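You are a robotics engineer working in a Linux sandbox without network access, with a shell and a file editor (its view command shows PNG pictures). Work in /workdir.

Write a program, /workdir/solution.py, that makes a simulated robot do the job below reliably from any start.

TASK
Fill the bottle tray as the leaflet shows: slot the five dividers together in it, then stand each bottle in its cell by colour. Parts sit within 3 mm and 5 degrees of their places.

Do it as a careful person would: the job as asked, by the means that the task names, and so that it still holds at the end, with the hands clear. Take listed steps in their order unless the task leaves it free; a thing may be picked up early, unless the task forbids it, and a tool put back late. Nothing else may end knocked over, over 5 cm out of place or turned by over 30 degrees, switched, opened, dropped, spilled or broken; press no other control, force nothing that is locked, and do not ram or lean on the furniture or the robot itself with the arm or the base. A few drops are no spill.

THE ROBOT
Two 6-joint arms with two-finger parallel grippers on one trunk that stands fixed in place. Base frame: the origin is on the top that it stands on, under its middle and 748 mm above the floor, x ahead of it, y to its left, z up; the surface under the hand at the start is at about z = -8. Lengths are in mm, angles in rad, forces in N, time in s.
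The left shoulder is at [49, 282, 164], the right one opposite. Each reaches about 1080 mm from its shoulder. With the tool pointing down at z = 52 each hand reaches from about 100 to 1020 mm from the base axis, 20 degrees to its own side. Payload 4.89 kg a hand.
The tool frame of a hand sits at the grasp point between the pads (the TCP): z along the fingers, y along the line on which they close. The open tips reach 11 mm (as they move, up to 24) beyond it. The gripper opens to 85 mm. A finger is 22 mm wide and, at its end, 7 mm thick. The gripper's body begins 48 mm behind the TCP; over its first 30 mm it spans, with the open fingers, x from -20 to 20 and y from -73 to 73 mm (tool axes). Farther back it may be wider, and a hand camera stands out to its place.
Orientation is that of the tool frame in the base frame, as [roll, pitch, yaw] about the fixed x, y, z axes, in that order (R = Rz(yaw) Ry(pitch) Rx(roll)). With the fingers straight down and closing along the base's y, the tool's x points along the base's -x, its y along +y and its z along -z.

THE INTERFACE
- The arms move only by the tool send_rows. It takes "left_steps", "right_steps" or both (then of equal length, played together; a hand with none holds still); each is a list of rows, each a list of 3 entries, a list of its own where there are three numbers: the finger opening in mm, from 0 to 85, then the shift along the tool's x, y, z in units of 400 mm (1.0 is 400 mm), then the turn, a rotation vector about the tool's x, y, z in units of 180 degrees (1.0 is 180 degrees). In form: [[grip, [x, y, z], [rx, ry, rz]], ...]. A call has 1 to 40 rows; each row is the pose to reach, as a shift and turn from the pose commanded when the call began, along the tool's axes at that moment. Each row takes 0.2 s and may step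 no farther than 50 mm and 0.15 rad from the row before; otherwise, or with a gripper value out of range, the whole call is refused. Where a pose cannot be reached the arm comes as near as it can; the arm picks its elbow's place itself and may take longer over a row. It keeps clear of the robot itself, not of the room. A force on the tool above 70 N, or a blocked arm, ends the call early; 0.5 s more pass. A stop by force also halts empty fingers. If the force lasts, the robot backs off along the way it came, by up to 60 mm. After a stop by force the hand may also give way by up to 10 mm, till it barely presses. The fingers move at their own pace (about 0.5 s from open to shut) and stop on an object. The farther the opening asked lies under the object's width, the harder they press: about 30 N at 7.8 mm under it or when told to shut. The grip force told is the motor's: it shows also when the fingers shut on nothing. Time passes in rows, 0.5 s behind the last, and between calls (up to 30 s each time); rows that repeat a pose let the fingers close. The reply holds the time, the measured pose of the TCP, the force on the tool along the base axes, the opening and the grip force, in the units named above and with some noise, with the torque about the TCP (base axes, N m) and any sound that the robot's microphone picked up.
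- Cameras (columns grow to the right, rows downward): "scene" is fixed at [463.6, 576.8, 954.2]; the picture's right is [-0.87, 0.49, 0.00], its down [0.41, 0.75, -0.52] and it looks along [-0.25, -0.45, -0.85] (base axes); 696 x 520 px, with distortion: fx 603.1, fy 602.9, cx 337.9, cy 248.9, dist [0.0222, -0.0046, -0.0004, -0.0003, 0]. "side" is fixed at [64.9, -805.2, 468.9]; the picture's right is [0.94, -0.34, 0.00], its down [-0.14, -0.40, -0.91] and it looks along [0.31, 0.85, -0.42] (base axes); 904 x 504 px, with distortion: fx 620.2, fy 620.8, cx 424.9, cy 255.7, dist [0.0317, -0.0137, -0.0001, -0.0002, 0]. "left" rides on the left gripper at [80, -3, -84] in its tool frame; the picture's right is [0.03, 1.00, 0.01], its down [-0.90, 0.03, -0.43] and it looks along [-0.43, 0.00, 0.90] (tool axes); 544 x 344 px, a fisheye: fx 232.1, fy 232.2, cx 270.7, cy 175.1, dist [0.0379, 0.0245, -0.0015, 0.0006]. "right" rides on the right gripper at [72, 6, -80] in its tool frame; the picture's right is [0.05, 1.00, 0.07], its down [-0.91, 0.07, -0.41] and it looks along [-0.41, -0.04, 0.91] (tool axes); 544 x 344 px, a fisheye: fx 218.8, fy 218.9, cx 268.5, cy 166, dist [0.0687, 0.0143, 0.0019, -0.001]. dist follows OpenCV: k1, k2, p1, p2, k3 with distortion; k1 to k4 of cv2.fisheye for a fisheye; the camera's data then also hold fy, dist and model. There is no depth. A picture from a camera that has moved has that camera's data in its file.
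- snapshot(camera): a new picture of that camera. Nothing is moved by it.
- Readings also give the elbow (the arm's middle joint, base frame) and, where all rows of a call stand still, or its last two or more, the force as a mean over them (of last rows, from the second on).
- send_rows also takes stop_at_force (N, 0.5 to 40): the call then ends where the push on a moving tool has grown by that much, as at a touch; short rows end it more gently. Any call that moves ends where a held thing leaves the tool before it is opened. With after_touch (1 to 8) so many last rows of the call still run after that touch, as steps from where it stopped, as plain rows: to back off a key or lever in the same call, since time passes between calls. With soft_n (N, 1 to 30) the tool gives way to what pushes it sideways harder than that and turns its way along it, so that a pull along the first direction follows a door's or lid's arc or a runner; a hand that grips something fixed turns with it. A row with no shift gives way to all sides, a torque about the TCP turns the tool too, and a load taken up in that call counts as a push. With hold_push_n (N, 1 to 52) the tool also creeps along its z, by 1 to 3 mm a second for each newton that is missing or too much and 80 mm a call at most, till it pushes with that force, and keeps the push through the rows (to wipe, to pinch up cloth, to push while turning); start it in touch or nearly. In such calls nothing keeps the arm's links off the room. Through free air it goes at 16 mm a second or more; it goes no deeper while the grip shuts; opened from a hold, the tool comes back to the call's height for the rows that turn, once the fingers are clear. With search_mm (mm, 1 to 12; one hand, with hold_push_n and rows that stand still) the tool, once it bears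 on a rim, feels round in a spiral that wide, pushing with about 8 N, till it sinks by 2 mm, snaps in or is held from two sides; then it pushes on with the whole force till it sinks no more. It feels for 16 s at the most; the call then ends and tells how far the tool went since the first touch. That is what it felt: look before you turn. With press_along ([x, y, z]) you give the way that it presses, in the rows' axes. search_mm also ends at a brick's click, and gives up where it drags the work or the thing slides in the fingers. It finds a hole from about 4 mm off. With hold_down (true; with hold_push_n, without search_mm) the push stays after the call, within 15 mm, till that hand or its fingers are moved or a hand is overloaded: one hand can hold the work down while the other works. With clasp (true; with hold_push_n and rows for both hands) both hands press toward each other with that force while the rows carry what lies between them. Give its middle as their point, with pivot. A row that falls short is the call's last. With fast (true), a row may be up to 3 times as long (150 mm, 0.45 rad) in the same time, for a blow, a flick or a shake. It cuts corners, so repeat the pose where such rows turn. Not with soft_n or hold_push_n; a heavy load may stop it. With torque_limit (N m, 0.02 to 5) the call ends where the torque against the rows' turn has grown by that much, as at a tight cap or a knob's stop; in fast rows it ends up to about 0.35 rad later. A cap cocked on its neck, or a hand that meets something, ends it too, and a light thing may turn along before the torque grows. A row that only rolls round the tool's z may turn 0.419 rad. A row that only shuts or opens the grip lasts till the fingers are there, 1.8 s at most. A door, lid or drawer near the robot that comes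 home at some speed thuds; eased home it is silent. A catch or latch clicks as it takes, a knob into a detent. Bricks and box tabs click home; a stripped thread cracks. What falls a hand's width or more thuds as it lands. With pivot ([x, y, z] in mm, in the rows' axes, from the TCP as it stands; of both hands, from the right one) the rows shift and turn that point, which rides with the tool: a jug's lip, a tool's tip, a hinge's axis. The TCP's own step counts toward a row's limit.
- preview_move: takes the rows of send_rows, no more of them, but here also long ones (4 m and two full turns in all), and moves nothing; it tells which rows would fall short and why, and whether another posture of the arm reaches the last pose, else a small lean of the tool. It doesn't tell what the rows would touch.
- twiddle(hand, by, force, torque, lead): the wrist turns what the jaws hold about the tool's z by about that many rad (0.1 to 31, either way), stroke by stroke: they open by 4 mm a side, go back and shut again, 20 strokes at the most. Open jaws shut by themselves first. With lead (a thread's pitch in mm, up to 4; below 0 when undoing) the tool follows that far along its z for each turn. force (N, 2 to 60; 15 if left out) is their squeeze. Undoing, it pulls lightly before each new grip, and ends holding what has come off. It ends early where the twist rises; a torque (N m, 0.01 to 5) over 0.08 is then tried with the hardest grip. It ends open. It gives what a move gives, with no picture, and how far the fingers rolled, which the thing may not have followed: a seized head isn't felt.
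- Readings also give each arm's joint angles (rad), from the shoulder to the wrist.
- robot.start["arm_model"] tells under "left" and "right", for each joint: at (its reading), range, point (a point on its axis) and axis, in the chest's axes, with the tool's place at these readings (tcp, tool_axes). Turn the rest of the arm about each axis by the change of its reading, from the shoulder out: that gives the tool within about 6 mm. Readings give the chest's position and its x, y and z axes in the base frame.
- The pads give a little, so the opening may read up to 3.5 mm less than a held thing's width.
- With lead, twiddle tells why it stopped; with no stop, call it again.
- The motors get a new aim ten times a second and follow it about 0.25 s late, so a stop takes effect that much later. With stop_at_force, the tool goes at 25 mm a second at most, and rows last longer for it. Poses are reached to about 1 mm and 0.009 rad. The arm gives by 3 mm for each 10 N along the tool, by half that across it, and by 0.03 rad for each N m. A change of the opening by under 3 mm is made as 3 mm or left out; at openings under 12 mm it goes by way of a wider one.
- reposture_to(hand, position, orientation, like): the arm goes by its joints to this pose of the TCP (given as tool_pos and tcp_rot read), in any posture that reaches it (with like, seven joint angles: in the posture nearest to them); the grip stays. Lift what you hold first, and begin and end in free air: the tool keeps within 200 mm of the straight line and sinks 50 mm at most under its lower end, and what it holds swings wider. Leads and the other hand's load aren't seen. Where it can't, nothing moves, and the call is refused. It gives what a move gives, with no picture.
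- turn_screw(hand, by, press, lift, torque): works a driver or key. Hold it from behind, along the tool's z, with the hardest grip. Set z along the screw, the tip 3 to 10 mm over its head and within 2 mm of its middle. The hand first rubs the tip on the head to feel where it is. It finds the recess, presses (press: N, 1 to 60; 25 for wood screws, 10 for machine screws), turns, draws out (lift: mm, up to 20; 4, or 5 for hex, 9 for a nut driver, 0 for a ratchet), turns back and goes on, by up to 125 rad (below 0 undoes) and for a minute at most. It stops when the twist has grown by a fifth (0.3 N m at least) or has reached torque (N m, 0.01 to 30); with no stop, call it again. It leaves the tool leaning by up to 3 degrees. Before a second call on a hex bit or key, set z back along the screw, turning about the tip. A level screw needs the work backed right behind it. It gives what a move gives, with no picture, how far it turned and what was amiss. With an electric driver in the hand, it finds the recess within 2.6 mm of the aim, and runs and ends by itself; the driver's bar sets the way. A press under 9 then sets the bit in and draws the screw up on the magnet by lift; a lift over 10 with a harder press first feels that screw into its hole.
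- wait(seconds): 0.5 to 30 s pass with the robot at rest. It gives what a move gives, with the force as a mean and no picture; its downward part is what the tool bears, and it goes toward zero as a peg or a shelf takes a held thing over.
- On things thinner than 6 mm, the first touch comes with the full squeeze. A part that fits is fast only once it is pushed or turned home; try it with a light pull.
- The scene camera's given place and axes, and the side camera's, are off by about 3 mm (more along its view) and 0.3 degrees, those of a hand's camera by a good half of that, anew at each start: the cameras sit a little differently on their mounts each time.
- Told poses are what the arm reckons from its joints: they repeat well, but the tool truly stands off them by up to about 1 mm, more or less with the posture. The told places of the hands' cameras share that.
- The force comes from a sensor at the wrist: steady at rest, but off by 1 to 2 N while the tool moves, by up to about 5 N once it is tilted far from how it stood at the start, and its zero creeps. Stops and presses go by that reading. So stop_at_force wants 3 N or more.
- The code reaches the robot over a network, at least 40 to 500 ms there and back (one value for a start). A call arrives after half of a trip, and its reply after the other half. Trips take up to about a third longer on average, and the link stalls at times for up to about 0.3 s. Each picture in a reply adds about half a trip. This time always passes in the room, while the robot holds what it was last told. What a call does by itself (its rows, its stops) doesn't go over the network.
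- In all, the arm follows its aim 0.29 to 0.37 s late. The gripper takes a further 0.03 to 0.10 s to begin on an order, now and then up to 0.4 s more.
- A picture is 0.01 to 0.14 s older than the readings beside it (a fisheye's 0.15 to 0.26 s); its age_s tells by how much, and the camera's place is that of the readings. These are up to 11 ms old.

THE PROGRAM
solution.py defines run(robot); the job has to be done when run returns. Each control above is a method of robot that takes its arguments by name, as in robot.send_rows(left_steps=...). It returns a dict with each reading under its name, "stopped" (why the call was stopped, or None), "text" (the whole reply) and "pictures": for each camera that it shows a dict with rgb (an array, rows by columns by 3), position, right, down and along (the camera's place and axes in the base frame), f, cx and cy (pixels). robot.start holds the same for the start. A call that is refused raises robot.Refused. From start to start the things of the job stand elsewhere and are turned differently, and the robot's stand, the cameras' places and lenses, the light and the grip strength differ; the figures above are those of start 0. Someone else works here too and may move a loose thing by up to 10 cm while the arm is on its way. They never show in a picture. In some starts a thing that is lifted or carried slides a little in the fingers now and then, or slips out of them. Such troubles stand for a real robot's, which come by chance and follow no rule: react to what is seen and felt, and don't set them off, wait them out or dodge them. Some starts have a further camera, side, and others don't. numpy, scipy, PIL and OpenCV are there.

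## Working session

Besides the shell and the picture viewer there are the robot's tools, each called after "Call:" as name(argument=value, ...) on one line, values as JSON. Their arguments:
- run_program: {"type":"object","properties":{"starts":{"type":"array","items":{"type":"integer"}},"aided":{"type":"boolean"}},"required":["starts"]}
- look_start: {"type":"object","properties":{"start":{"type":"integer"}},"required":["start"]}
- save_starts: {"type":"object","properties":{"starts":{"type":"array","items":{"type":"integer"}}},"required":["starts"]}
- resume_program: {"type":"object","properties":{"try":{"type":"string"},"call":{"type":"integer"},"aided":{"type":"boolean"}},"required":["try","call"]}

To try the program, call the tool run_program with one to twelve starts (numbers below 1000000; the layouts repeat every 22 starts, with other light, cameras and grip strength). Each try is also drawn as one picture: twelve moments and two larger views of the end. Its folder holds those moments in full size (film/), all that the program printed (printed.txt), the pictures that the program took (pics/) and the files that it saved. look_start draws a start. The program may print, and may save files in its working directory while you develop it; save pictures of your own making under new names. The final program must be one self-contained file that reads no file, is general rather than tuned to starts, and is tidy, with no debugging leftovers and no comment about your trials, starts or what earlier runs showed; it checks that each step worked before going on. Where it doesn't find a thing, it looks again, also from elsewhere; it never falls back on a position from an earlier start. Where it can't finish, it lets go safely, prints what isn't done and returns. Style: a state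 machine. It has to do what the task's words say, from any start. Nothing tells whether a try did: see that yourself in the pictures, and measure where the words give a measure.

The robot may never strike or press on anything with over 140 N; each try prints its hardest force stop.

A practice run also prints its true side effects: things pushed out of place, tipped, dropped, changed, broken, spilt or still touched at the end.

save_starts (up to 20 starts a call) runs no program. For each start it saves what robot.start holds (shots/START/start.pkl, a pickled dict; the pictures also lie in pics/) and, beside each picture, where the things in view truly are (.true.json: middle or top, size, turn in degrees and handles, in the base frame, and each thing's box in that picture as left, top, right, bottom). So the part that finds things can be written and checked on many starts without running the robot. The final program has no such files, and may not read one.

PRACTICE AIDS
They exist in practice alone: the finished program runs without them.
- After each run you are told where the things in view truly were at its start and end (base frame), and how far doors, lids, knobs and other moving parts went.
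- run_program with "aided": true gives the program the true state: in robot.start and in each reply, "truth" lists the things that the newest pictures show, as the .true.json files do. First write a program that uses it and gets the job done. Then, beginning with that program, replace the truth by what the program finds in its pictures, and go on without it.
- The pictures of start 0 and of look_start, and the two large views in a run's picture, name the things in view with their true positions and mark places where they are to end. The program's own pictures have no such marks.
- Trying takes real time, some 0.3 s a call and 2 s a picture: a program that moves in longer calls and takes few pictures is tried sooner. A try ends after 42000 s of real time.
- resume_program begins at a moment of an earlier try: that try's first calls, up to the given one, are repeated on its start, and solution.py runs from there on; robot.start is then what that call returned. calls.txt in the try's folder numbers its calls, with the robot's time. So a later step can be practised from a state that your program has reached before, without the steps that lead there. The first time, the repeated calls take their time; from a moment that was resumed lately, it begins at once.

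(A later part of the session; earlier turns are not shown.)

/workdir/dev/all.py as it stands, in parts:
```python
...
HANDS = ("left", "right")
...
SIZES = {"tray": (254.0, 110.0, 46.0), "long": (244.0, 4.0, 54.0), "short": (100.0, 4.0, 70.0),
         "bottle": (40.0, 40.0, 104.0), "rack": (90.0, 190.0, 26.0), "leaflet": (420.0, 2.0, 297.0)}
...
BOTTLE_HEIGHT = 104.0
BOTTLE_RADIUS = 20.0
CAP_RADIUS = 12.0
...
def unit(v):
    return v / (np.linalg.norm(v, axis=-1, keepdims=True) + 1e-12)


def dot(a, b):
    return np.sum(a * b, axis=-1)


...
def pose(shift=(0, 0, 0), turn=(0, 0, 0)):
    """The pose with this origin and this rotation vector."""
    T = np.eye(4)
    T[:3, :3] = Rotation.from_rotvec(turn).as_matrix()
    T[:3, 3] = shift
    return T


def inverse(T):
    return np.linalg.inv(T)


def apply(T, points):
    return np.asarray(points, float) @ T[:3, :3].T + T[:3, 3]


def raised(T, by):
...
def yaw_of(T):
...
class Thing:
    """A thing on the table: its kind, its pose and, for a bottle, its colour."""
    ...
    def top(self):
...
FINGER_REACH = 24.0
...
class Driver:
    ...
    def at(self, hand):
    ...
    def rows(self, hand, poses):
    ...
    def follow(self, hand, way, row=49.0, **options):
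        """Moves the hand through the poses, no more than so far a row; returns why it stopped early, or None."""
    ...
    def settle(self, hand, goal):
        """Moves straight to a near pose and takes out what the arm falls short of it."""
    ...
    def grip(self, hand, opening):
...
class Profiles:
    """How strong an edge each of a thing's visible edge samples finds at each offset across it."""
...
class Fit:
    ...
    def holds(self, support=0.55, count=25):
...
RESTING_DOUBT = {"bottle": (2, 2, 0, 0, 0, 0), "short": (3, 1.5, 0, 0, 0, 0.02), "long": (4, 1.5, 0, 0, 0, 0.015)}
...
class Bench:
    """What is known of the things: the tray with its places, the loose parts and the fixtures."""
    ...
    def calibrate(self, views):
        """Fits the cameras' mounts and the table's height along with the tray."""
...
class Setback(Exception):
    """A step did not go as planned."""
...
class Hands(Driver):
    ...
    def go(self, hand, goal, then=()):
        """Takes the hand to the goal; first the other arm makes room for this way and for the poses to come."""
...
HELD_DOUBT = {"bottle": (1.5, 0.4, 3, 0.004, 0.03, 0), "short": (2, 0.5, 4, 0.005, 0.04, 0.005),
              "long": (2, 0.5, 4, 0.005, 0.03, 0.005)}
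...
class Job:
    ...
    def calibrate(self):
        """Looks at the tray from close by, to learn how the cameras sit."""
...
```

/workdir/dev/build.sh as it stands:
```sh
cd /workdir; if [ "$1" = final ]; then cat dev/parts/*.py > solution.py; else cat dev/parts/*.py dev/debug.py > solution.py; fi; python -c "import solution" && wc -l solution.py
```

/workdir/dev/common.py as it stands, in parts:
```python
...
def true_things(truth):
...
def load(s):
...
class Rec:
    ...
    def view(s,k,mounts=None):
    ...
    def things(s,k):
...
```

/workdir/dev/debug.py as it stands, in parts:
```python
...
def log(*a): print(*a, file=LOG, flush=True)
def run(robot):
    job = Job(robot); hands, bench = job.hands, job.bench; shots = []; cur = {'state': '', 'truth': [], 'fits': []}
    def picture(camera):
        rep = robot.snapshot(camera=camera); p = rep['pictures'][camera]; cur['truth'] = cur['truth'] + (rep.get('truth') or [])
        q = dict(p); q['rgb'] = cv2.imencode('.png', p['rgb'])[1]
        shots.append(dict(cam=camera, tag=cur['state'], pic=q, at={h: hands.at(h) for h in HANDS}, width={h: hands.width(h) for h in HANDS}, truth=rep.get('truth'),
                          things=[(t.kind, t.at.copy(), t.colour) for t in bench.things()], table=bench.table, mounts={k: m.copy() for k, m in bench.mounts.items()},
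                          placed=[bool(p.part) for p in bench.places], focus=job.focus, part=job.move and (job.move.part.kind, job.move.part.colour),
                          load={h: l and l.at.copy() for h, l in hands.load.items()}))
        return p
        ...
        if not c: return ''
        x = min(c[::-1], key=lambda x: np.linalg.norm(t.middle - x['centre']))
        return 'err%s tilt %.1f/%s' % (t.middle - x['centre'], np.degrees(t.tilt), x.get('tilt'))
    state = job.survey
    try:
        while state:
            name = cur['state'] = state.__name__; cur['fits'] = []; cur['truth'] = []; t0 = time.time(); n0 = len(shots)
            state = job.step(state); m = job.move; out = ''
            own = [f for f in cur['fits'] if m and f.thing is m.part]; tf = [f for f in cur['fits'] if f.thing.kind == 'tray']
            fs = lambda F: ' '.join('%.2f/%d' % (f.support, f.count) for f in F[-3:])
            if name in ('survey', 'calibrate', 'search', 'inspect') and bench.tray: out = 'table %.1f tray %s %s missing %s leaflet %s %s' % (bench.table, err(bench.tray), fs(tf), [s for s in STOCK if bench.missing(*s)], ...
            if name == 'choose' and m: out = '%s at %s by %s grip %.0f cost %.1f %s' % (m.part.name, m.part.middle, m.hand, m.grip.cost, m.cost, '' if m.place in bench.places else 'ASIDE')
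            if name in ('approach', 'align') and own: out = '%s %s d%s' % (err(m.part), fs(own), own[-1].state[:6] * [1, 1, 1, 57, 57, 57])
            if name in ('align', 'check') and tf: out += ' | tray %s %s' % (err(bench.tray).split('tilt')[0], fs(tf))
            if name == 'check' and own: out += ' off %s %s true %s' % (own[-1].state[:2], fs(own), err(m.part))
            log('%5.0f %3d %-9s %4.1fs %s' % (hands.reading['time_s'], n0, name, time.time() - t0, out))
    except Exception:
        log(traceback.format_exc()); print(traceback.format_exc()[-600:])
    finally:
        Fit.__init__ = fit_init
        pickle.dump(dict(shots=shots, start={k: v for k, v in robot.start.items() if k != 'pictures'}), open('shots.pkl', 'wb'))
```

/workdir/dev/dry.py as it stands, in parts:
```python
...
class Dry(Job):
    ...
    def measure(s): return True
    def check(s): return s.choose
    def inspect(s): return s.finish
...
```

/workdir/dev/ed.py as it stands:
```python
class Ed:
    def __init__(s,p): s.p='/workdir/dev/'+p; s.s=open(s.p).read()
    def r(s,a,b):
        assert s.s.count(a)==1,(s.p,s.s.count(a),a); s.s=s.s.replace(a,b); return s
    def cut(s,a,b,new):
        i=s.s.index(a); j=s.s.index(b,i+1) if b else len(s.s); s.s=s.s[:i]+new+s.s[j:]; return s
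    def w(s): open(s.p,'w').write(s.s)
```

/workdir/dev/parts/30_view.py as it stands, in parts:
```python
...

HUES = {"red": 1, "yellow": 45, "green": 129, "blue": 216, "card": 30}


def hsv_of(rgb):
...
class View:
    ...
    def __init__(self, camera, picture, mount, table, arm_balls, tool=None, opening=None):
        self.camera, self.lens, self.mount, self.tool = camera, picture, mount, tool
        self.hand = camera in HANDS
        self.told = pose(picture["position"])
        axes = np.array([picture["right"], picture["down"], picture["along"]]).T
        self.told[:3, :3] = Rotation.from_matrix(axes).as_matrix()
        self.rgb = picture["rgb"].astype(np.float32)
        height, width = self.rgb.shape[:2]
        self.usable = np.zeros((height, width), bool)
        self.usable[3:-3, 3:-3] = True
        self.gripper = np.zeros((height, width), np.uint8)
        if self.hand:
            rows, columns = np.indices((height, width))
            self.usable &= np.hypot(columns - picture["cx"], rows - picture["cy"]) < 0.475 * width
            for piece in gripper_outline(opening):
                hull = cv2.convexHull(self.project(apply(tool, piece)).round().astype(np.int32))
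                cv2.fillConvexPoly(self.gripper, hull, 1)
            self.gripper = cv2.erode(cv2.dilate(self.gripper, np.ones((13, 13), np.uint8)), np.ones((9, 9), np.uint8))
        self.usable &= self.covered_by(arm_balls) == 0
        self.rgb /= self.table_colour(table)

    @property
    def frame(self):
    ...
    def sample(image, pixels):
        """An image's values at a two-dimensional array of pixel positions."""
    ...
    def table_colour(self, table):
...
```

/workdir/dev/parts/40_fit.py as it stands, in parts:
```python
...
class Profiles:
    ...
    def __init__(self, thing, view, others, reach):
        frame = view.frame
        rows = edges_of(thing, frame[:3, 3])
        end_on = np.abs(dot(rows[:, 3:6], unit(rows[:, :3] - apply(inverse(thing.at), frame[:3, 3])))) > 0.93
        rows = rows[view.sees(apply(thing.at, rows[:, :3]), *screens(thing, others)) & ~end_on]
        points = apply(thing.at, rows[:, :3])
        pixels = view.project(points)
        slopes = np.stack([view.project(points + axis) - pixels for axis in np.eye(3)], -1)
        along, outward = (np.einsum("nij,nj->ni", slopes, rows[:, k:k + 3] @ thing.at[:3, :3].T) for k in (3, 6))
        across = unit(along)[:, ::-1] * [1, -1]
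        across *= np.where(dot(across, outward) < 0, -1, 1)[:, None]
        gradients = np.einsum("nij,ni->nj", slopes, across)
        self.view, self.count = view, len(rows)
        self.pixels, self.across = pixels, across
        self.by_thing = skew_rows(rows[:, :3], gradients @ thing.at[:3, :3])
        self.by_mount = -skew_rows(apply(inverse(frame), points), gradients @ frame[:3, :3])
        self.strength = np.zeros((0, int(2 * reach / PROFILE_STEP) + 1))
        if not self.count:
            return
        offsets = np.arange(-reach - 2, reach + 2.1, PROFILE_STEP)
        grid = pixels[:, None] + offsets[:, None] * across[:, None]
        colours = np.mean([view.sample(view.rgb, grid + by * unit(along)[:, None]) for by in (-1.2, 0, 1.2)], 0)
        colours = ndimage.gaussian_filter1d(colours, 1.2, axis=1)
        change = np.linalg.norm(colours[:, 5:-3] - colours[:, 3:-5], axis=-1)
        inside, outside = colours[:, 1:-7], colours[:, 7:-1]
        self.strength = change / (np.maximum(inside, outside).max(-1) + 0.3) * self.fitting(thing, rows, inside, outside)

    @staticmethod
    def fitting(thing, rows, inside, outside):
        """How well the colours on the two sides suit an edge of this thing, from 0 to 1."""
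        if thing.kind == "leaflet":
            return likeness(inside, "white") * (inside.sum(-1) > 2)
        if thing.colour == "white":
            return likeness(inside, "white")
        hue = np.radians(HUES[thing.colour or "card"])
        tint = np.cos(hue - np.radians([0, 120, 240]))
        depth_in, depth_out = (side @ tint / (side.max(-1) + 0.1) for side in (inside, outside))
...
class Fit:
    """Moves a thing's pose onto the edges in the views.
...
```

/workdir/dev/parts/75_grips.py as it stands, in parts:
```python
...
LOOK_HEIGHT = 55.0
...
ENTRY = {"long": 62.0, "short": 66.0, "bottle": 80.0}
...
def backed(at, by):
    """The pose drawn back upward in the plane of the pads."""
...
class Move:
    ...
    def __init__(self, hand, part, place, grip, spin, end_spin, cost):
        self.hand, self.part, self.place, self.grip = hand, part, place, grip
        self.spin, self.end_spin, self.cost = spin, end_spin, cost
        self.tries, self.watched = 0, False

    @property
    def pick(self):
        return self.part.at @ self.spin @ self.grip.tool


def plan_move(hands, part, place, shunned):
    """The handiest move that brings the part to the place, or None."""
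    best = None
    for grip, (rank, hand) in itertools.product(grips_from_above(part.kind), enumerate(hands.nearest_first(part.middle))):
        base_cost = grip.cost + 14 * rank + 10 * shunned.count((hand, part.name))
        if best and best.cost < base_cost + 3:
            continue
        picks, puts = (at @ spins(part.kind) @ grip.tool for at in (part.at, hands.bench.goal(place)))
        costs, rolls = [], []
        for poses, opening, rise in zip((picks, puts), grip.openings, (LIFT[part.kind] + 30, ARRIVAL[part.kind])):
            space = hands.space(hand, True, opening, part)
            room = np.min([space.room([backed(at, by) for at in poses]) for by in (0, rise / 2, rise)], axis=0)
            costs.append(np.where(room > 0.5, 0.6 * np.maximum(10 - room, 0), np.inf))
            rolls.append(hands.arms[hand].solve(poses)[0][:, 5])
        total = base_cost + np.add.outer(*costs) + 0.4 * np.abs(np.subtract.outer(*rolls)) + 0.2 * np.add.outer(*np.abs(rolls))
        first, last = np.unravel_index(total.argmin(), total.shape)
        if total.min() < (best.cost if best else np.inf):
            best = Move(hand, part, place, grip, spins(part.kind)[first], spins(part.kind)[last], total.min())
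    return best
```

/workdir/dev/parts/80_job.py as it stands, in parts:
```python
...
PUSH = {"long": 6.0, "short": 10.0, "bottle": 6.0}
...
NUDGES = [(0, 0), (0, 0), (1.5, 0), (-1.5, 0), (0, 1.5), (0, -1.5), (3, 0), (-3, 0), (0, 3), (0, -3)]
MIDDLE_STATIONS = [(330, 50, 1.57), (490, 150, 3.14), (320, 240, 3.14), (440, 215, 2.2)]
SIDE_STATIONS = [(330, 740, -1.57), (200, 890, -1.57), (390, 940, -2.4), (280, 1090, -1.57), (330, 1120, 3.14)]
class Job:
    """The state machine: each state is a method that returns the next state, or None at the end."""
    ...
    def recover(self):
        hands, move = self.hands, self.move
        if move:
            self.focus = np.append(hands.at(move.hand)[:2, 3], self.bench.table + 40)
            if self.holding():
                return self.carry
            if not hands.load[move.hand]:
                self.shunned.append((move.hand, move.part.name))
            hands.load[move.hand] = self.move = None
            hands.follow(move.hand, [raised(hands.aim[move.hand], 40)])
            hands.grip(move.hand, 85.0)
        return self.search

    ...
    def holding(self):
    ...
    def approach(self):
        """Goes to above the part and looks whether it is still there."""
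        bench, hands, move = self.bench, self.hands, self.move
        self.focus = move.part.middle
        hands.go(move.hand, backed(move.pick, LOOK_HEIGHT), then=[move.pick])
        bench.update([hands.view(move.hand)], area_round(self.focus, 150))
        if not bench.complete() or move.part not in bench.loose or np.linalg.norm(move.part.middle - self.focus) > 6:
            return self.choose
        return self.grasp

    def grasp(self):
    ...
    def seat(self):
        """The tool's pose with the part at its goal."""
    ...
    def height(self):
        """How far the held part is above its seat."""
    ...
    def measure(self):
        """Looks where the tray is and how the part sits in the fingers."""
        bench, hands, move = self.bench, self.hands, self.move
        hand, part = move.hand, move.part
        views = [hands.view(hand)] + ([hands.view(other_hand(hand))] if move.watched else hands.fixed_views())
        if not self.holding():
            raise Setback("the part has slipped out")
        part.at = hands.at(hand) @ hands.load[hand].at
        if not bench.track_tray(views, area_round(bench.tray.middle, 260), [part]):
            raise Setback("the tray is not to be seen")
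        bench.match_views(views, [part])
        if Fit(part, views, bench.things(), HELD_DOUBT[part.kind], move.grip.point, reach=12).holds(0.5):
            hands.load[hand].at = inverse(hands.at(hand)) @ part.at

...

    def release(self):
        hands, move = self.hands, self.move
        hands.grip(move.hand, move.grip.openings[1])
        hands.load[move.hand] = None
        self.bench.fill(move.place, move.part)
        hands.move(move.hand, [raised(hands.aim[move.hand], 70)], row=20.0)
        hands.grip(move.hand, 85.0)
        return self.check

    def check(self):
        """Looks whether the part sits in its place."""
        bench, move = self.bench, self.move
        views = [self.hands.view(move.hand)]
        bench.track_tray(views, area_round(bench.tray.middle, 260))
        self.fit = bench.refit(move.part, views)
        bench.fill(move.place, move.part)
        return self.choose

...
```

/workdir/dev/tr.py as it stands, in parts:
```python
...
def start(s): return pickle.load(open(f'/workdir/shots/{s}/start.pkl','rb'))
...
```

View /workdir/dev/m1.png

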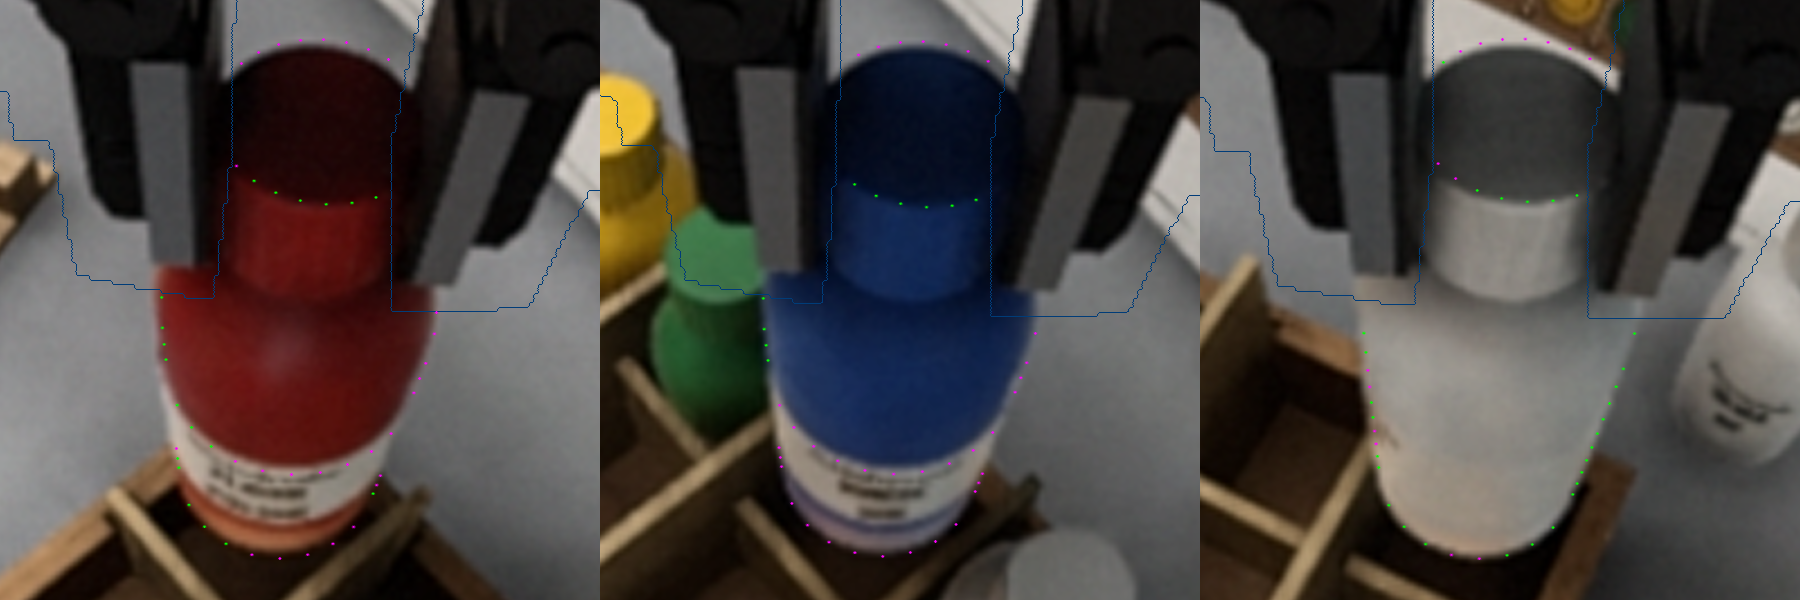

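```bash
cd /workdir/dev; python - <<'EOF'
from ed import Ed
e=Ed('parts/40_fit.py')
e.cut('        colours = np.mean([view.sample(view.rgb, grid','    @staticmethod\n    def fitting','''        light = np.mean([view.sample(view.light, grid + by * unit(along)[:, None]) for by in (-1.2, 0, 1.2)], 0)
        light = ndimage.gaussian_filter1d(light, 1.2, axis=1)
        colours = light ** (1 / GAMMA)
        bright = ndimage.maximum_filter1d(colours, 13, axis=1)[:, 4:-4] + 0.02
        change = np.linalg.norm((light[:, 5:-3] - light[:, 3:-5]) / (GAMMA * (0.8 * bright) ** (GAMMA - 1)), axis=-1)
        self.strength = change / (bright.max(-1) + 0.3) * self.fitting(thing, rows, colours[:, 1:-7], colours[:, 7:-1])

''').w()
e=Ed('parts/30_view.py')
e.r('''        self.rgb /= self.table_colour(table)
''','''        self.rgb /= self.table_colour(table)
        self.light = self.rgb ** GAMMA
''').r('''"card": 30}
''','''"card": 30}
GAMMA = 2.2
''').w()
EOF
cat > t3.py <<'EOF'
import common
from common import *
for g in map(float,sys.argv[1:]):
  common.GAMMA=g; print('gamma',g)
  for s in (0,1,2,4,5):
    R=Rec('010_start%d'%s); k0=[k for k,x in enumerate(R.shots) if x['tag'] in('survey','calibrate')]; k1=k0[-1]+1
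    b=Bench(R.shots[0]['mounts']); T=R.things(k1); b.tray=T[0]; b.table=T[0].at[2,3]; b.loose=[t for t in T if t.kind in RESTING_DOUBT]
    V=[R.view(k,b.mounts) for k in k0]; b.calibrate(V); b.calibrate(V)
    tt=[t for x in R.shots[:k1] for t in x['truth'] if t['name']=='bottle tray'][0]; E=[]; S=[]
    for k,x in enumerate(R.shots):
        if x['tag']=='align' and x['cam']=='right' and x['part'][0]=='bottle' and x['part'][1]!='white':
            T=R.things(k); part=T[-1]; v=R.view(k,b.mounts); tr=min([t for j in range(3) for t in R.shots[k+j]['truth']],key=lambda t:np.linalg.norm(part.middle-t['centre']))
            part.at=pose(np.array(tr['centre'])-Z*52,Z*yaw_of(part.at)); at=part.at; f=Fit(part,[v],T,HELD_DOUBT['bottle'],Z*96,reach=12); E.append(apply(inverse(at),part.middle)-Z*52); S.append(f.support)
    print('  ',s,'tray',b.tray.middle-tt['centre'],'sup %.2f'%Fit(b.tray,V,b.loose,(1,1,0,0,0,0.01)).support,'bottle',*((np.mean(E,0),np.std(E,0),np.mean(S).round(2)) if E else ()),'mz',b.mounts['left'][2].round(1),b.mounts['right'][2].round(1))
EOF
(python t3.py 1 1.6 >d1.txt & python t3.py 2.2 > d2.txt; wait; cat d1.txt d2.txt)
```

```text
gamma 1.0
   0 tray [-0.4   0.07  0.05] sup 0.97 bottle [-2.2  -0.12 -3.45] [0.68 0.29 0.46] 0.84 mz -0.9 0.4
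   1 tray [ 0.05 -0.39 -1.76] sup 0.97 bottle [-1.58  0.47 -4.46] [0.61 0.43 1.47] 0.76 mz 1.5 5.1
   2 tray [-0.34 -0.53 -3.93] sup 0.98 bottle [-1.18 -0.01 -5.46] [1.19 0.28 1.42] 0.83 mz 3.9 0.6
   4 tray [ 0.42  1.09 -0.9 ] sup 0.94 bottle [-2.88  0.46 -3.46] [1.02 0.46 0.97] 0.76 mz -2.6 -0.1
   5 tray [ 0.38  0.35 -2.05] sup 0.97 bottle mz -2.1 3.2
gamma 1.6
   0 tray [-0.47  0.09  0.03] sup 0.97 bottle [-2.22 -0.06 -3.54] [0.66 0.3  0.6 ] 0.84 mz 0.0 0.7
   1 tray [-0.03 -0.34 -1.26] sup 0.98 bottle [-1.55  0.52 -3.91] [0.61 0.41 1.48] 0.76 mz 1.6 5.0
   2 tray [-0.37 -0.51 -3.58] sup 0.98 bottle [-1.19 -0.03 -4.84] [1.11 0.34 2.08] 0.81 mz 4.0 0.5
   4 tray [ 0.39  1.1  -0.72] sup 0.95 bottle [-2.64  0.47 -2.69] [0.94 0.45 1.43] 0.74 mz -2.5 -0.1
   5 tray [ 0.34  0.36 -2.14] sup 0.98 bottle mz -1.7 3.5
gamma 2.2
   0 tray [-0.52  0.1   0.02] sup 0.98 bottle [-2.25 -0.03 -3.64] [0.65 0.31 0.73] 0.84 mz 0.6 0.8
   1 tray [-0.08 -0.3  -0.72] sup 0.98 bottle [-1.48  0.54 -3.14] [0.61 0.4  1.49] 0.71 mz 1.5 4.9
   2 tray [-0.37 -0.49 -3.15] sup 0.98 bottle [-1.29 -0.02 -4.81] [1.02 0.34 1.77] 0.82 mz 3.9 0.3
   4 tray [ 0.37  1.11 -0.75] sup 0.96 bottle [-2.4   0.44 -2.05] [0.82 0.43 1.66] 0.71 mz -2.3 0.0
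   5 tray [ 0.31  0.38 -2.11] sup 0.98 bottle mz -1.5 3.6
```

```bash
cd /workdir/dev; cat > t4.py <<'EOF'
import common
from common import *
def cls(t,r):
    if t.kind=='bottle':
        if r[2]==104: return 'caprim'
        if r[2]==1: return 'foot'
        if r[8]==-1: return 'label'
        return 'capflank' if r[2]>85 else 'shoulder' if r[2]>62 else 'upflank' if r[2]>48 else 'lowflank'
    if t.kind=='tray':
        if r[9]==0: return 't_vert'
        if abs(r[0])==127 or abs(r[1])==55: return 't_outer'
        return 't_inner'
    return 'd_lit' if r[9] and abs(r[7])>0.5 else 'd_end' if r[9] else 'd_vert' if abs(r[5])>0.5 else 'd_bot'
class P2(Profiles):
    def fitting(s,thing,rows,i,o): s.rows=rows; return Profiles.fitting(thing,rows,i,o)
common.GAMMA=float(sys.argv[1])
for s in sys.argv[2:]:
    R=Rec(s); mounts={k:m.copy() for k,m in R.shots[-1]['mounts'].items()}
    ks=[k for k,x in enumerate(R.shots) if x['cam'] in HANDS and x['tag'] in ('survey','calibrate','approach','check','search')]
    V={k:R.view(k,mounts) for k in ks}
    for it in range(2):
        A=[];B=[];C=[];G=[]
        for k in ks:
            x=R.shots[k]; v=V[k]; T=true_things([t for t in x['truth'] if not t.get('tilt')])
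            for t in T:
                p=P2(t,v,T,3.0)
                if not p.count: continue
                st=p.strength; i=st[:,1:-1].argmax(1)+1; n=np.arange(len(st)); l,m,r=st[n,i-1],st[n,i],st[n,i+1]; ok=(m>0.06)&(m>=l)&(m>=r)
                off=(i+np.clip((r-l)/(2*abs(2*m-l-r)+1e-9),-.5,.5))*.5-3
                fs=dot(p.pixels-[v.lens['cx'],v.lens['cy']],p.across)[:,None]/100; a=np.hstack([p.by_mount,fs]); h=x['cam']=='left'
                A.append(np.hstack([a*h,a*(not h)])[ok]); B.append(off[ok]); C+=[cls(t,r) for r in p.rows[ok]]; G.append(np.linalg.norm(p.by_thing[:,:3],axis=1)[ok])
        A=np.vstack(A);B=np.concatenate(B);G=np.concatenate(G);C=np.array(C); N=sorted(set(C))
        M=np.column_stack([A]+[G*(C==c) for c in N]+[np.ones(len(B))]); w=np.ones(len(B))
        for _ in range(6): z=np.linalg.lstsq(M*w[:,None],B*w,rcond=None)[0]; w=1/(1+((B-M@z)/0.8)**2)
        mounts['left']+=z[:6]; mounts['right']+=z[7:13]
    print(s,'f%',z[[6,13]],'px %.2f'%z[-1],' '.join('%s %.2f'%(c,q) for c,q in zip(N,z[14:])),'rms %.2f'%np.median(abs(B-M@z)))
    for h in HANDS: print('    ',h,mounts[h]*[1,1,1,57,57,57],R.shots[-1]['mounts'][h]*[1,1,1,57,57,57])
EOF
(python t4.py 1 010_start{0,1,2,4} >d1.txt & python t4.py 2.2 010_start{0,1,2,4} | grep -v "^  " > d2.txt; wait; cat d1.txt d2.txt)
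```

```text
010_start0 f% [-0.15 -0.01] px -0.03 capflank -0.03 caprim -0.11 d_bot -0.47 d_end 0.10 d_lit 0.23 d_vert -0.07 foot -2.36 label -1.91 lowflank 0.31 shoulder 0.65 t_inner 0.15 t_outer 0.07 t_vert -0.55 upflank -0.20 rms 0.39
     left [ 0.12 -0.73  1.4  -0.06  0.06 -0.15] [-0.51  0.34 -1.28  0.02  0.2  -0.1 ]
     right [-1.16  0.81  0.97  0.08 -0.08 -0.02] [-0.97  0.4   0.52 -0.01 -0.05 -0.07]
010_start1 f% [-0.07 -0.12] px -0.03 capflank -0.12 caprim -0.19 d_bot -0.38 d_end 0.12 d_lit 0.26 d_vert -0.02 foot -2.73 label -2.07 lowflank -0.81 shoulder 0.54 t_inner 0.25 t_outer -0.04 t_vert -0.36 upflank -0.39 rms 0.38
     left [-0.9   1.08  1.07 -0.02 -0.08  0.13] [-0.91  0.42  1.23 -0.07 -0.05  0.15]
     right [ 1.69  3.19  4.04 -0.01 -0.15 -0.26] [ 1.39  2.08  4.85 -0.04 -0.14 -0.22]
010_start2 f% [-0.07 -0.13] px 0.02 capflank 0.01 caprim -0.27 d_bot -0.08 d_end -0.04 d_lit 0.19 d_vert -0.05 foot -2.30 label -2.06 lowflank -1.07 shoulder 0.55 t_inner 0.03 t_outer -0.10 t_vert -0.17 upflank -0.23 rms 0.37
     left [ 1.73  0.7   0.86 -0.05 -0.08  0.03] [ 1.9  -1.36  3.78 -0.15 -0.14  0.02]
     right [ 0.4   2.38 -2.33 -0.04 -0.1   0.13] [ 0.45  0.85  0.41 -0.02 -0.1   0.1 ]
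010_start4 f% [-0.35  0.  ] px -0.08 capflank 0.00 caprim -0.12 d_bot -0.31 d_end 0.12 d_lit 0.20 d_vert -0.20 foot -1.87 label -1.53 lowflank -0.01 shoulder 0.59 t_inner 0.23 t_outer -0.03 t_vert -0.27 upflank -0.14 rms 0.43
     left [ 1.61  0.67 -2.    0.01 -0.16  0.05] [ 2.34  0.49 -2.8   0.04 -0.18  0.02]
     right [ 1.2  -1.19 -0.59  0.11  0.14  0.08] [ 0.52 -0.92 -0.26  0.12  0.23  0.08]
010_start0 f% [-0.12  0.03] px -0.05 capflank 0.03 caprim -0.25 d_bot -0.22 d_end -0.07 d_lit -0.01 d_vert 0.08 foot -2.05 label -1.56 lowflank 0.17 shoulder 0.75 t_inner -0.21 t_outer 0.04 t_vert -0.30 upflank -0.07 rms 0.36
010_start1 f% [-0.07 -0.12] px 0.00 capflank -0.09 caprim -0.33 d_bot -0.18 d_end -0.10 d_lit -0.05 d_vert 0.14 foot -2.51 label -1.86 lowflank -0.50 shoulder 0.59 t_inner -0.15 t_outer -0.01 t_vert -0.17 upflank -0.28 rms 0.36
010_start2 f% [-0.06 -0.14] px 0.06 capflank -0.03 caprim -0.43 d_bot 0.11 d_end -0.21 d_lit -0.06 d_vert 0.09 foot -2.28 label -1.83 lowflank -0.97 shoulder 0.66 t_inner -0.28 t_outer -0.06 t_vert -0.01 upflank -0.13 rms 0.37
010_start4 f% [-0.3   0.08] px -0.04 capflank 0.01 caprim -0.27 d_bot -0.13 d_end -0.07 d_lit -0.06 d_vert -0.13 foot -1.78 label -1.32 lowflank -0.09 shoulder 0.63 t_inner -0.10 t_outer -0.07 t_vert -0.24 upflank -0.11 rms 0.43
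```

```bash
cd /workdir/dev; python - <<'EOF'
from ed import Ed
Ed('parts/40_fit.py').r('(BOTTLE_RADIUS, 1.0, 1.1, 8)','(BOTTLE_RADIUS - 1, 3.0, 1.1, 8)').r('47.0, 1.1','50.0, 1.1').r('range(5, 62, 6) if colour == "white" else (5, 10, 15, 51, 56, 61)','range(8, 63, 6) if colour == "white" else (8, 12, 16, 53, 57, 61)').r('62 + 19 * np.sin(a)','63.5 + 19 * np.sin(a)').w()
Ed('parts/30_view.py').r('GAMMA = 2.2','GAMMA = 2.0').w()
EOF
sed -i "s/if r\[2\]==1: return 'foot'/if r[2]==3: return 'foot'/" t4.py; (python t4.py 2 010_start{0,1,2,4} | grep -v "^  " >d1.txt & python t3.py 2 > d2.txt; wait; cat d1.txt d2.txt)
```

```text
010_start0 f% [-0.17 -0.01] px -0.03 capflank 0.02 caprim -0.24 d_bot -0.30 d_end -0.05 d_lit 0.01 d_vert 0.05 foot -0.28 label -0.22 lowflank 0.20 shoulder 0.34 t_inner -0.19 t_outer 0.03 t_vert -0.33 upflank -0.07 rms 0.35
010_start1 f% [-0.08 -0.14] px -0.00 capflank -0.09 caprim -0.30 d_bot -0.23 d_end -0.07 d_lit -0.01 d_vert 0.13 foot -0.65 label -0.36 lowflank -0.57 shoulder 0.22 t_inner -0.10 t_outer -0.01 t_vert -0.18 upflank -0.25 rms 0.34
010_start2 f% [-0.09 -0.15] px 0.05 capflank -0.02 caprim -0.41 d_bot 0.07 d_end -0.19 d_lit -0.03 d_vert 0.08 foot -0.40 label -0.18 lowflank -0.76 shoulder 0.29 t_inner -0.24 t_outer -0.06 t_vert -0.02 upflank -0.13 rms 0.35
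010_start4 f% [-0.34  0.  ] px -0.05 capflank 0.03 caprim -0.24 d_bot -0.17 d_end -0.04 d_lit -0.03 d_vert -0.14 foot 0.07 label 0.08 lowflank 0.03 shoulder 0.26 t_inner -0.06 t_outer -0.04 t_vert -0.22 upflank -0.10 rms 0.42
gamma 2.0
   0 tray [-0.51  0.1   0.02] sup 0.97 bottle [-1.1  -0.12 -3.03] [0.37 0.33 0.9 ] 0.84 mz 0.5 0.8
   1 tray [-0.07 -0.31 -0.89] sup 0.98 bottle [-0.42  0.49 -3.04] [0.52 0.42 1.27] 0.75 mz 1.5 4.9
   2 tray [-0.37 -0.5  -3.29] sup 0.98 bottle [-0.37  0.05 -4.75] [0.52 0.34 0.7 ] 0.83 mz 3.9 0.3
   4 tray [ 0.38  1.11 -0.64] sup 0.96 bottle [-1.31  0.46 -2.27] [0.39 0.48 0.86] 0.73 mz -2.5 -0.1
   5 tray [ 0.31  0.37 -2.14] sup 0.98 bottle mz -1.5 3.6
```

```bash
cd /workdir/dev; python - <<'EOF'
from ed import Ed
Ed('parts/40_fit.py').r('[(CAP_RADIUS, BOTTLE_HEIGHT, np.pi, 28)','[(CAP_RADIUS - 0.35, BOTTLE_HEIGHT, np.pi, 28)').r('(BOTTLE_RADIUS - 1, 3.0,','(BOTTLE_RADIUS - 1.3, 3.0,').r('63.5 + 19','64 + 19').w()
EOF
python t3.py 2
```

```text
gamma 2.0
   0 tray [-0.51  0.1   0.02] sup 0.97 bottle [-0.68 -0.12 -1.76] [0.36 0.31 0.49] 0.83 mz 0.5 0.8
   1 tray [-0.07 -0.31 -0.89] sup 0.98 bottle [-0.09  0.45 -2.21] [0.61 0.43 0.96] 0.76 mz 1.5 4.9
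   2 tray [-0.37 -0.5  -3.29] sup 0.98 bottle [-0.04  0.11 -3.43] [0.47 0.32 1.05] 0.84 mz 3.9 0.3
   4 tray [ 0.38  1.11 -0.64] sup 0.96 bottle [-1.09  0.47 -1.64] [0.51 0.5  0.64] 0.75 mz -2.5 -0.1
   5 tray [ 0.31  0.37 -2.14] sup 0.98 bottle mz -1.5 3.6
```

```bash
cd /workdir/dev; python - <<'EOF'
from ed import Ed
e=Ed('parts/75_grips.py')
e.r('''        self.tries, self.watched = 0, False
''','''        self.tries, self.watched, self.entry = 0, False, ENTRY[part.kind]
''').r('''        return self.part.at @ self.spin @ self.grip.tool
''','''        return self.part.at @ self.spin @ self.grip.tool

    @property
    def engaged(self):
        """Whether the part has to stay in its slot: a short divider that is drawn out lifts the long one."""
        return self.entry < ENTRY[self.part.kind]
''').r('''10 * shunned.count((hand, part.name))
        if best and best.cost < base_cost + 3:''','''10 * shunned.count((hand, part))
        if shunned.count((hand, part)) > 2 or best and best.cost < base_cost + 3:''').w()
e=Ed('parts/80_job.py')
e.r('''        hands.go(move.hand, backed(move.pick, LOOK_HEIGHT), then=[move.pick])
''','''        try:
            hands.go(move.hand, backed(move.pick, LOOK_HEIGHT), then=[move.pick])
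        except NoWay:
            self.shunned.append((move.hand, move.part))
            return self.choose
''').r('self.shunned.append((move.hand, move.part.name))','self.shunned.append((move.hand, move.part))').r('''                return self.carry
            if not hands.load''','''                return self.release if move.engaged else self.carry
            if not hands.load''')
e.r('''MIDDLE_STATIONS =''','''SLIPS = [pose((x, 0, z), Y * pitch) for x in (0, 9, -9, 18, -18) for z in (0, -7) for pitch in (0, 0.1, -0.1)]
PRESS = 14.0
MIDDLE_STATIONS =''')
e.cut('        if Fit(part, views, bench.things(), HELD_DOUBT','    def release(','''        pivot, fits = pose(move.grip.point), []
        for slip in SLIPS:
            guess = Thing(part.kind, part.at @ pivot @ slip @ inverse(pivot), part.colour)
            fits.append(Fit(guess, views, bench.things(), HELD_DOUBT[part.kind], move.grip.point, reach=12))
            if fits[0].support > 0.65 and fits[0].end_support > 0.55:
                break
        best = max(fits, key=lambda fit: 2 * fit.support + fit.end_support + 0.3 * (fit is fits[0]))
        if best.holds(0.5):
            part.at = best.thing.at
            hands.load[hand].at = inverse(hands.at(hand)) @ part.at

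    def align(self):
        """Brings the part right over its place, till a new look asks for next to no change."""
        hands, hand = self.hands, self.move.hand
        for _ in range(4):
            self.measure()
            entry = raised(self.seat(), self.move.entry)
            miss = entry[:3, 3] - hands.at(hand)[:3, 3]
            if np.linalg.norm(miss[:2]) > 30:
                raise Setback("the tray has been moved")
            if np.linalg.norm(miss) < 4:
                break
            hands.move(hand, [raised(entry, max(-miss[2], 0)), entry], row=15.0)
        hands.settle(hand, entry)
        return self.insert

    def insert(self):
        """Lowers the part till it bears; where that is short of its seat, backs off to look and try again."""
        hands, move, kind = self.hands, self.move, self.move.part.kind
        hands.follow(move.hand, [raised(hands.aim[move.hand], -self.height() - 6)], row=3.0, stop_at_force=PUSH[kind])
        if not self.holding():
            raise Setback("the part has slipped out")
        if self.height() < 8:
            return self.release
        if move.tries + 1 == len(NUDGES):
            return self.finish
        move.tries += 1
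        if kind == "short" and self.height() < SIZES["long"][2] - 5:
            move.entry = self.height() + 2
        hands.move(move.hand, [raised(hands.aim[move.hand], move.entry - self.height())], row=10.0)
        return self.align

''')
e.r('''        hands.move(move.hand, [raised(hands.aim[move.hand], 70)], row=20.0)
        hands.grip(move.hand, 85.0)
        return self.check
''','''        hands.move(move.hand, [raised(hands.aim[move.hand], 40)], row=20.0)
        return self.press if move.part.kind == "short" else self.check

    def press(self):
        """Presses a short divider home at its middle, with the shut fingers."""
        hands, move = self.hands, self.move
        hands.grip(move.hand, 0.0)
        at = hands.aim[move.hand]
        tip = apply(at, (-10 * np.clip(10 * at[2, 0], -1, 1), 3, FINGER_REACH))
        home = pose(move.part.top - tip) @ at
        hands.move(move.hand, [raised(home, tip[2] - move.part.top[2])])
        hands.follow(move.hand, [raised(home, -10)], row=3.0, stop_at_force=PRESS)
        hands.move(move.hand, [raised(home, 15)])
        return self.check
''').r('''        bench, move = self.bench, self.move
        views = [self.hands.view(move.hand)]
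''','''        bench, hands, move = self.bench, self.hands, self.move
        hands.move(move.hand, [raised(hands.aim[move.hand], 30)])
        hands.grip(move.hand, 85.0)
        views = [hands.view(move.hand)]
''').r('self.fit = bench.refit','bench.refit').w()
e=Ed('debug.py')
e.r("own = [f for f in cur['fits'] if m and f.thing is m.part]","own = [f for f in cur['fits'] if m and (f.thing is m.part or f.thing.at is m.part.at)]")
e.r("' '.join('%.2f/%d' % (f.support, f.count) for f in F[-3:])","' '.join('%.2f/%.2f/%d' % (f.support, f.end_support, f.count) for f in F[-2:])")
e.r("            if name in ('align', 'check') and tf:","            if name == 'align' and m: out += ' n%d %s' % (len(cur['fits']), 'W' if m.watched else '-')\n            if name in ('align', 'check') and tf:")
e.r("    job = Job(robot);","    if int(abs(robot.start['left_tool_pos'][0]) * 10) % 2: robot.start['pictures'].pop('side', None); log('no side camera')\n    job = Job(robot);")
e.r("cur['truth'] = cur['truth'] + (rep.get('truth') or [])","cur['truth'] = (cur['truth'] if cur.get('t') == hands.reading['time_s'] else []) + (rep.get('truth') or []); cur['t'] = hands.reading['time_s']")
e.w()
EOF
python dry.py 5 6; sh build.sh
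```

```text
1641 solution.pyTraceback (most recent call last):
  File "/workdir/dev/dry.py", line 40, in <module>
    for st in map(int,sys.argv[1:]) if sys.argv[1:] else list(range(19))+[41,20,21]: dry(st)
                                                                                     ~~~^^^^
  File "/workdir/dev/dry.py", line 35, in dry
    n=state.__name__; t1=time.time(); state=j.step(state); worst=max(worst,time.time()-t1); m=j.move
                                            ~~~~~~^^^^^^^
  File "/workdir/dev/all.py", line 1355, in step
    return state()
  File "/workdir/dev/all.py", line 1579, in finish
    self.hands.follow(hand, [raised(self.hands.aim[hand], max(250 - self.hands.aim[hand][2, 3], 0))])
    ~~~~~~~~~~~~~~~~~^^^^^^^^^^^^^^^^^^^^^^^^^^^^^^^^^^^^^^^^^^^^^^^^^^^^^^^^^^^^^^^^^^^^^^^^^^^^^^^^
  File "/workdir/dev/all.py", line 400, in follow
    reply = self.robot.send_rows(**self.rows(hand, part), **options)
  File "/workdir/dev/dry.py", line 13, in send_rows
    s.r[h+'_grip_width']=g if g>0 else s.width(); s.r['time_s']+=0.2*len(k[h+'_steps'])+0.7
                                       ~~~~~~~^^
  File "/workdir/dev/dry.py", line 17, in <lambda>
    f=Fake(st); super().__init__(f); f.width=lambda: s.move.grip.width; s.st=st
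                                                     ^^^^^^^^^^^
AttributeError: 'NoneType' object has no attribute 'grip'
```

```bash
cd /workdir/dev; sed -i 's/    def check(s): return s.choose/    def check(s): s.hands.move(s.move.hand,[raised(s.hands.aim[s.move.hand],30)]); s.hands.grip(s.move.hand,85.); return s.choose/' dry.py; python dry.py 5 6
```

```text
The tray is filled.
5 GL sL16 sR sL sL bR6 bR bR bR bR bR bR bR bR bR t=520 cpu 6 worst 1.4
The tray is filled.
6 GL sL sL sL sL bR11 bR bR bR bR bR bR bR bR bR t=510 cpu 6 worst 0.7
```

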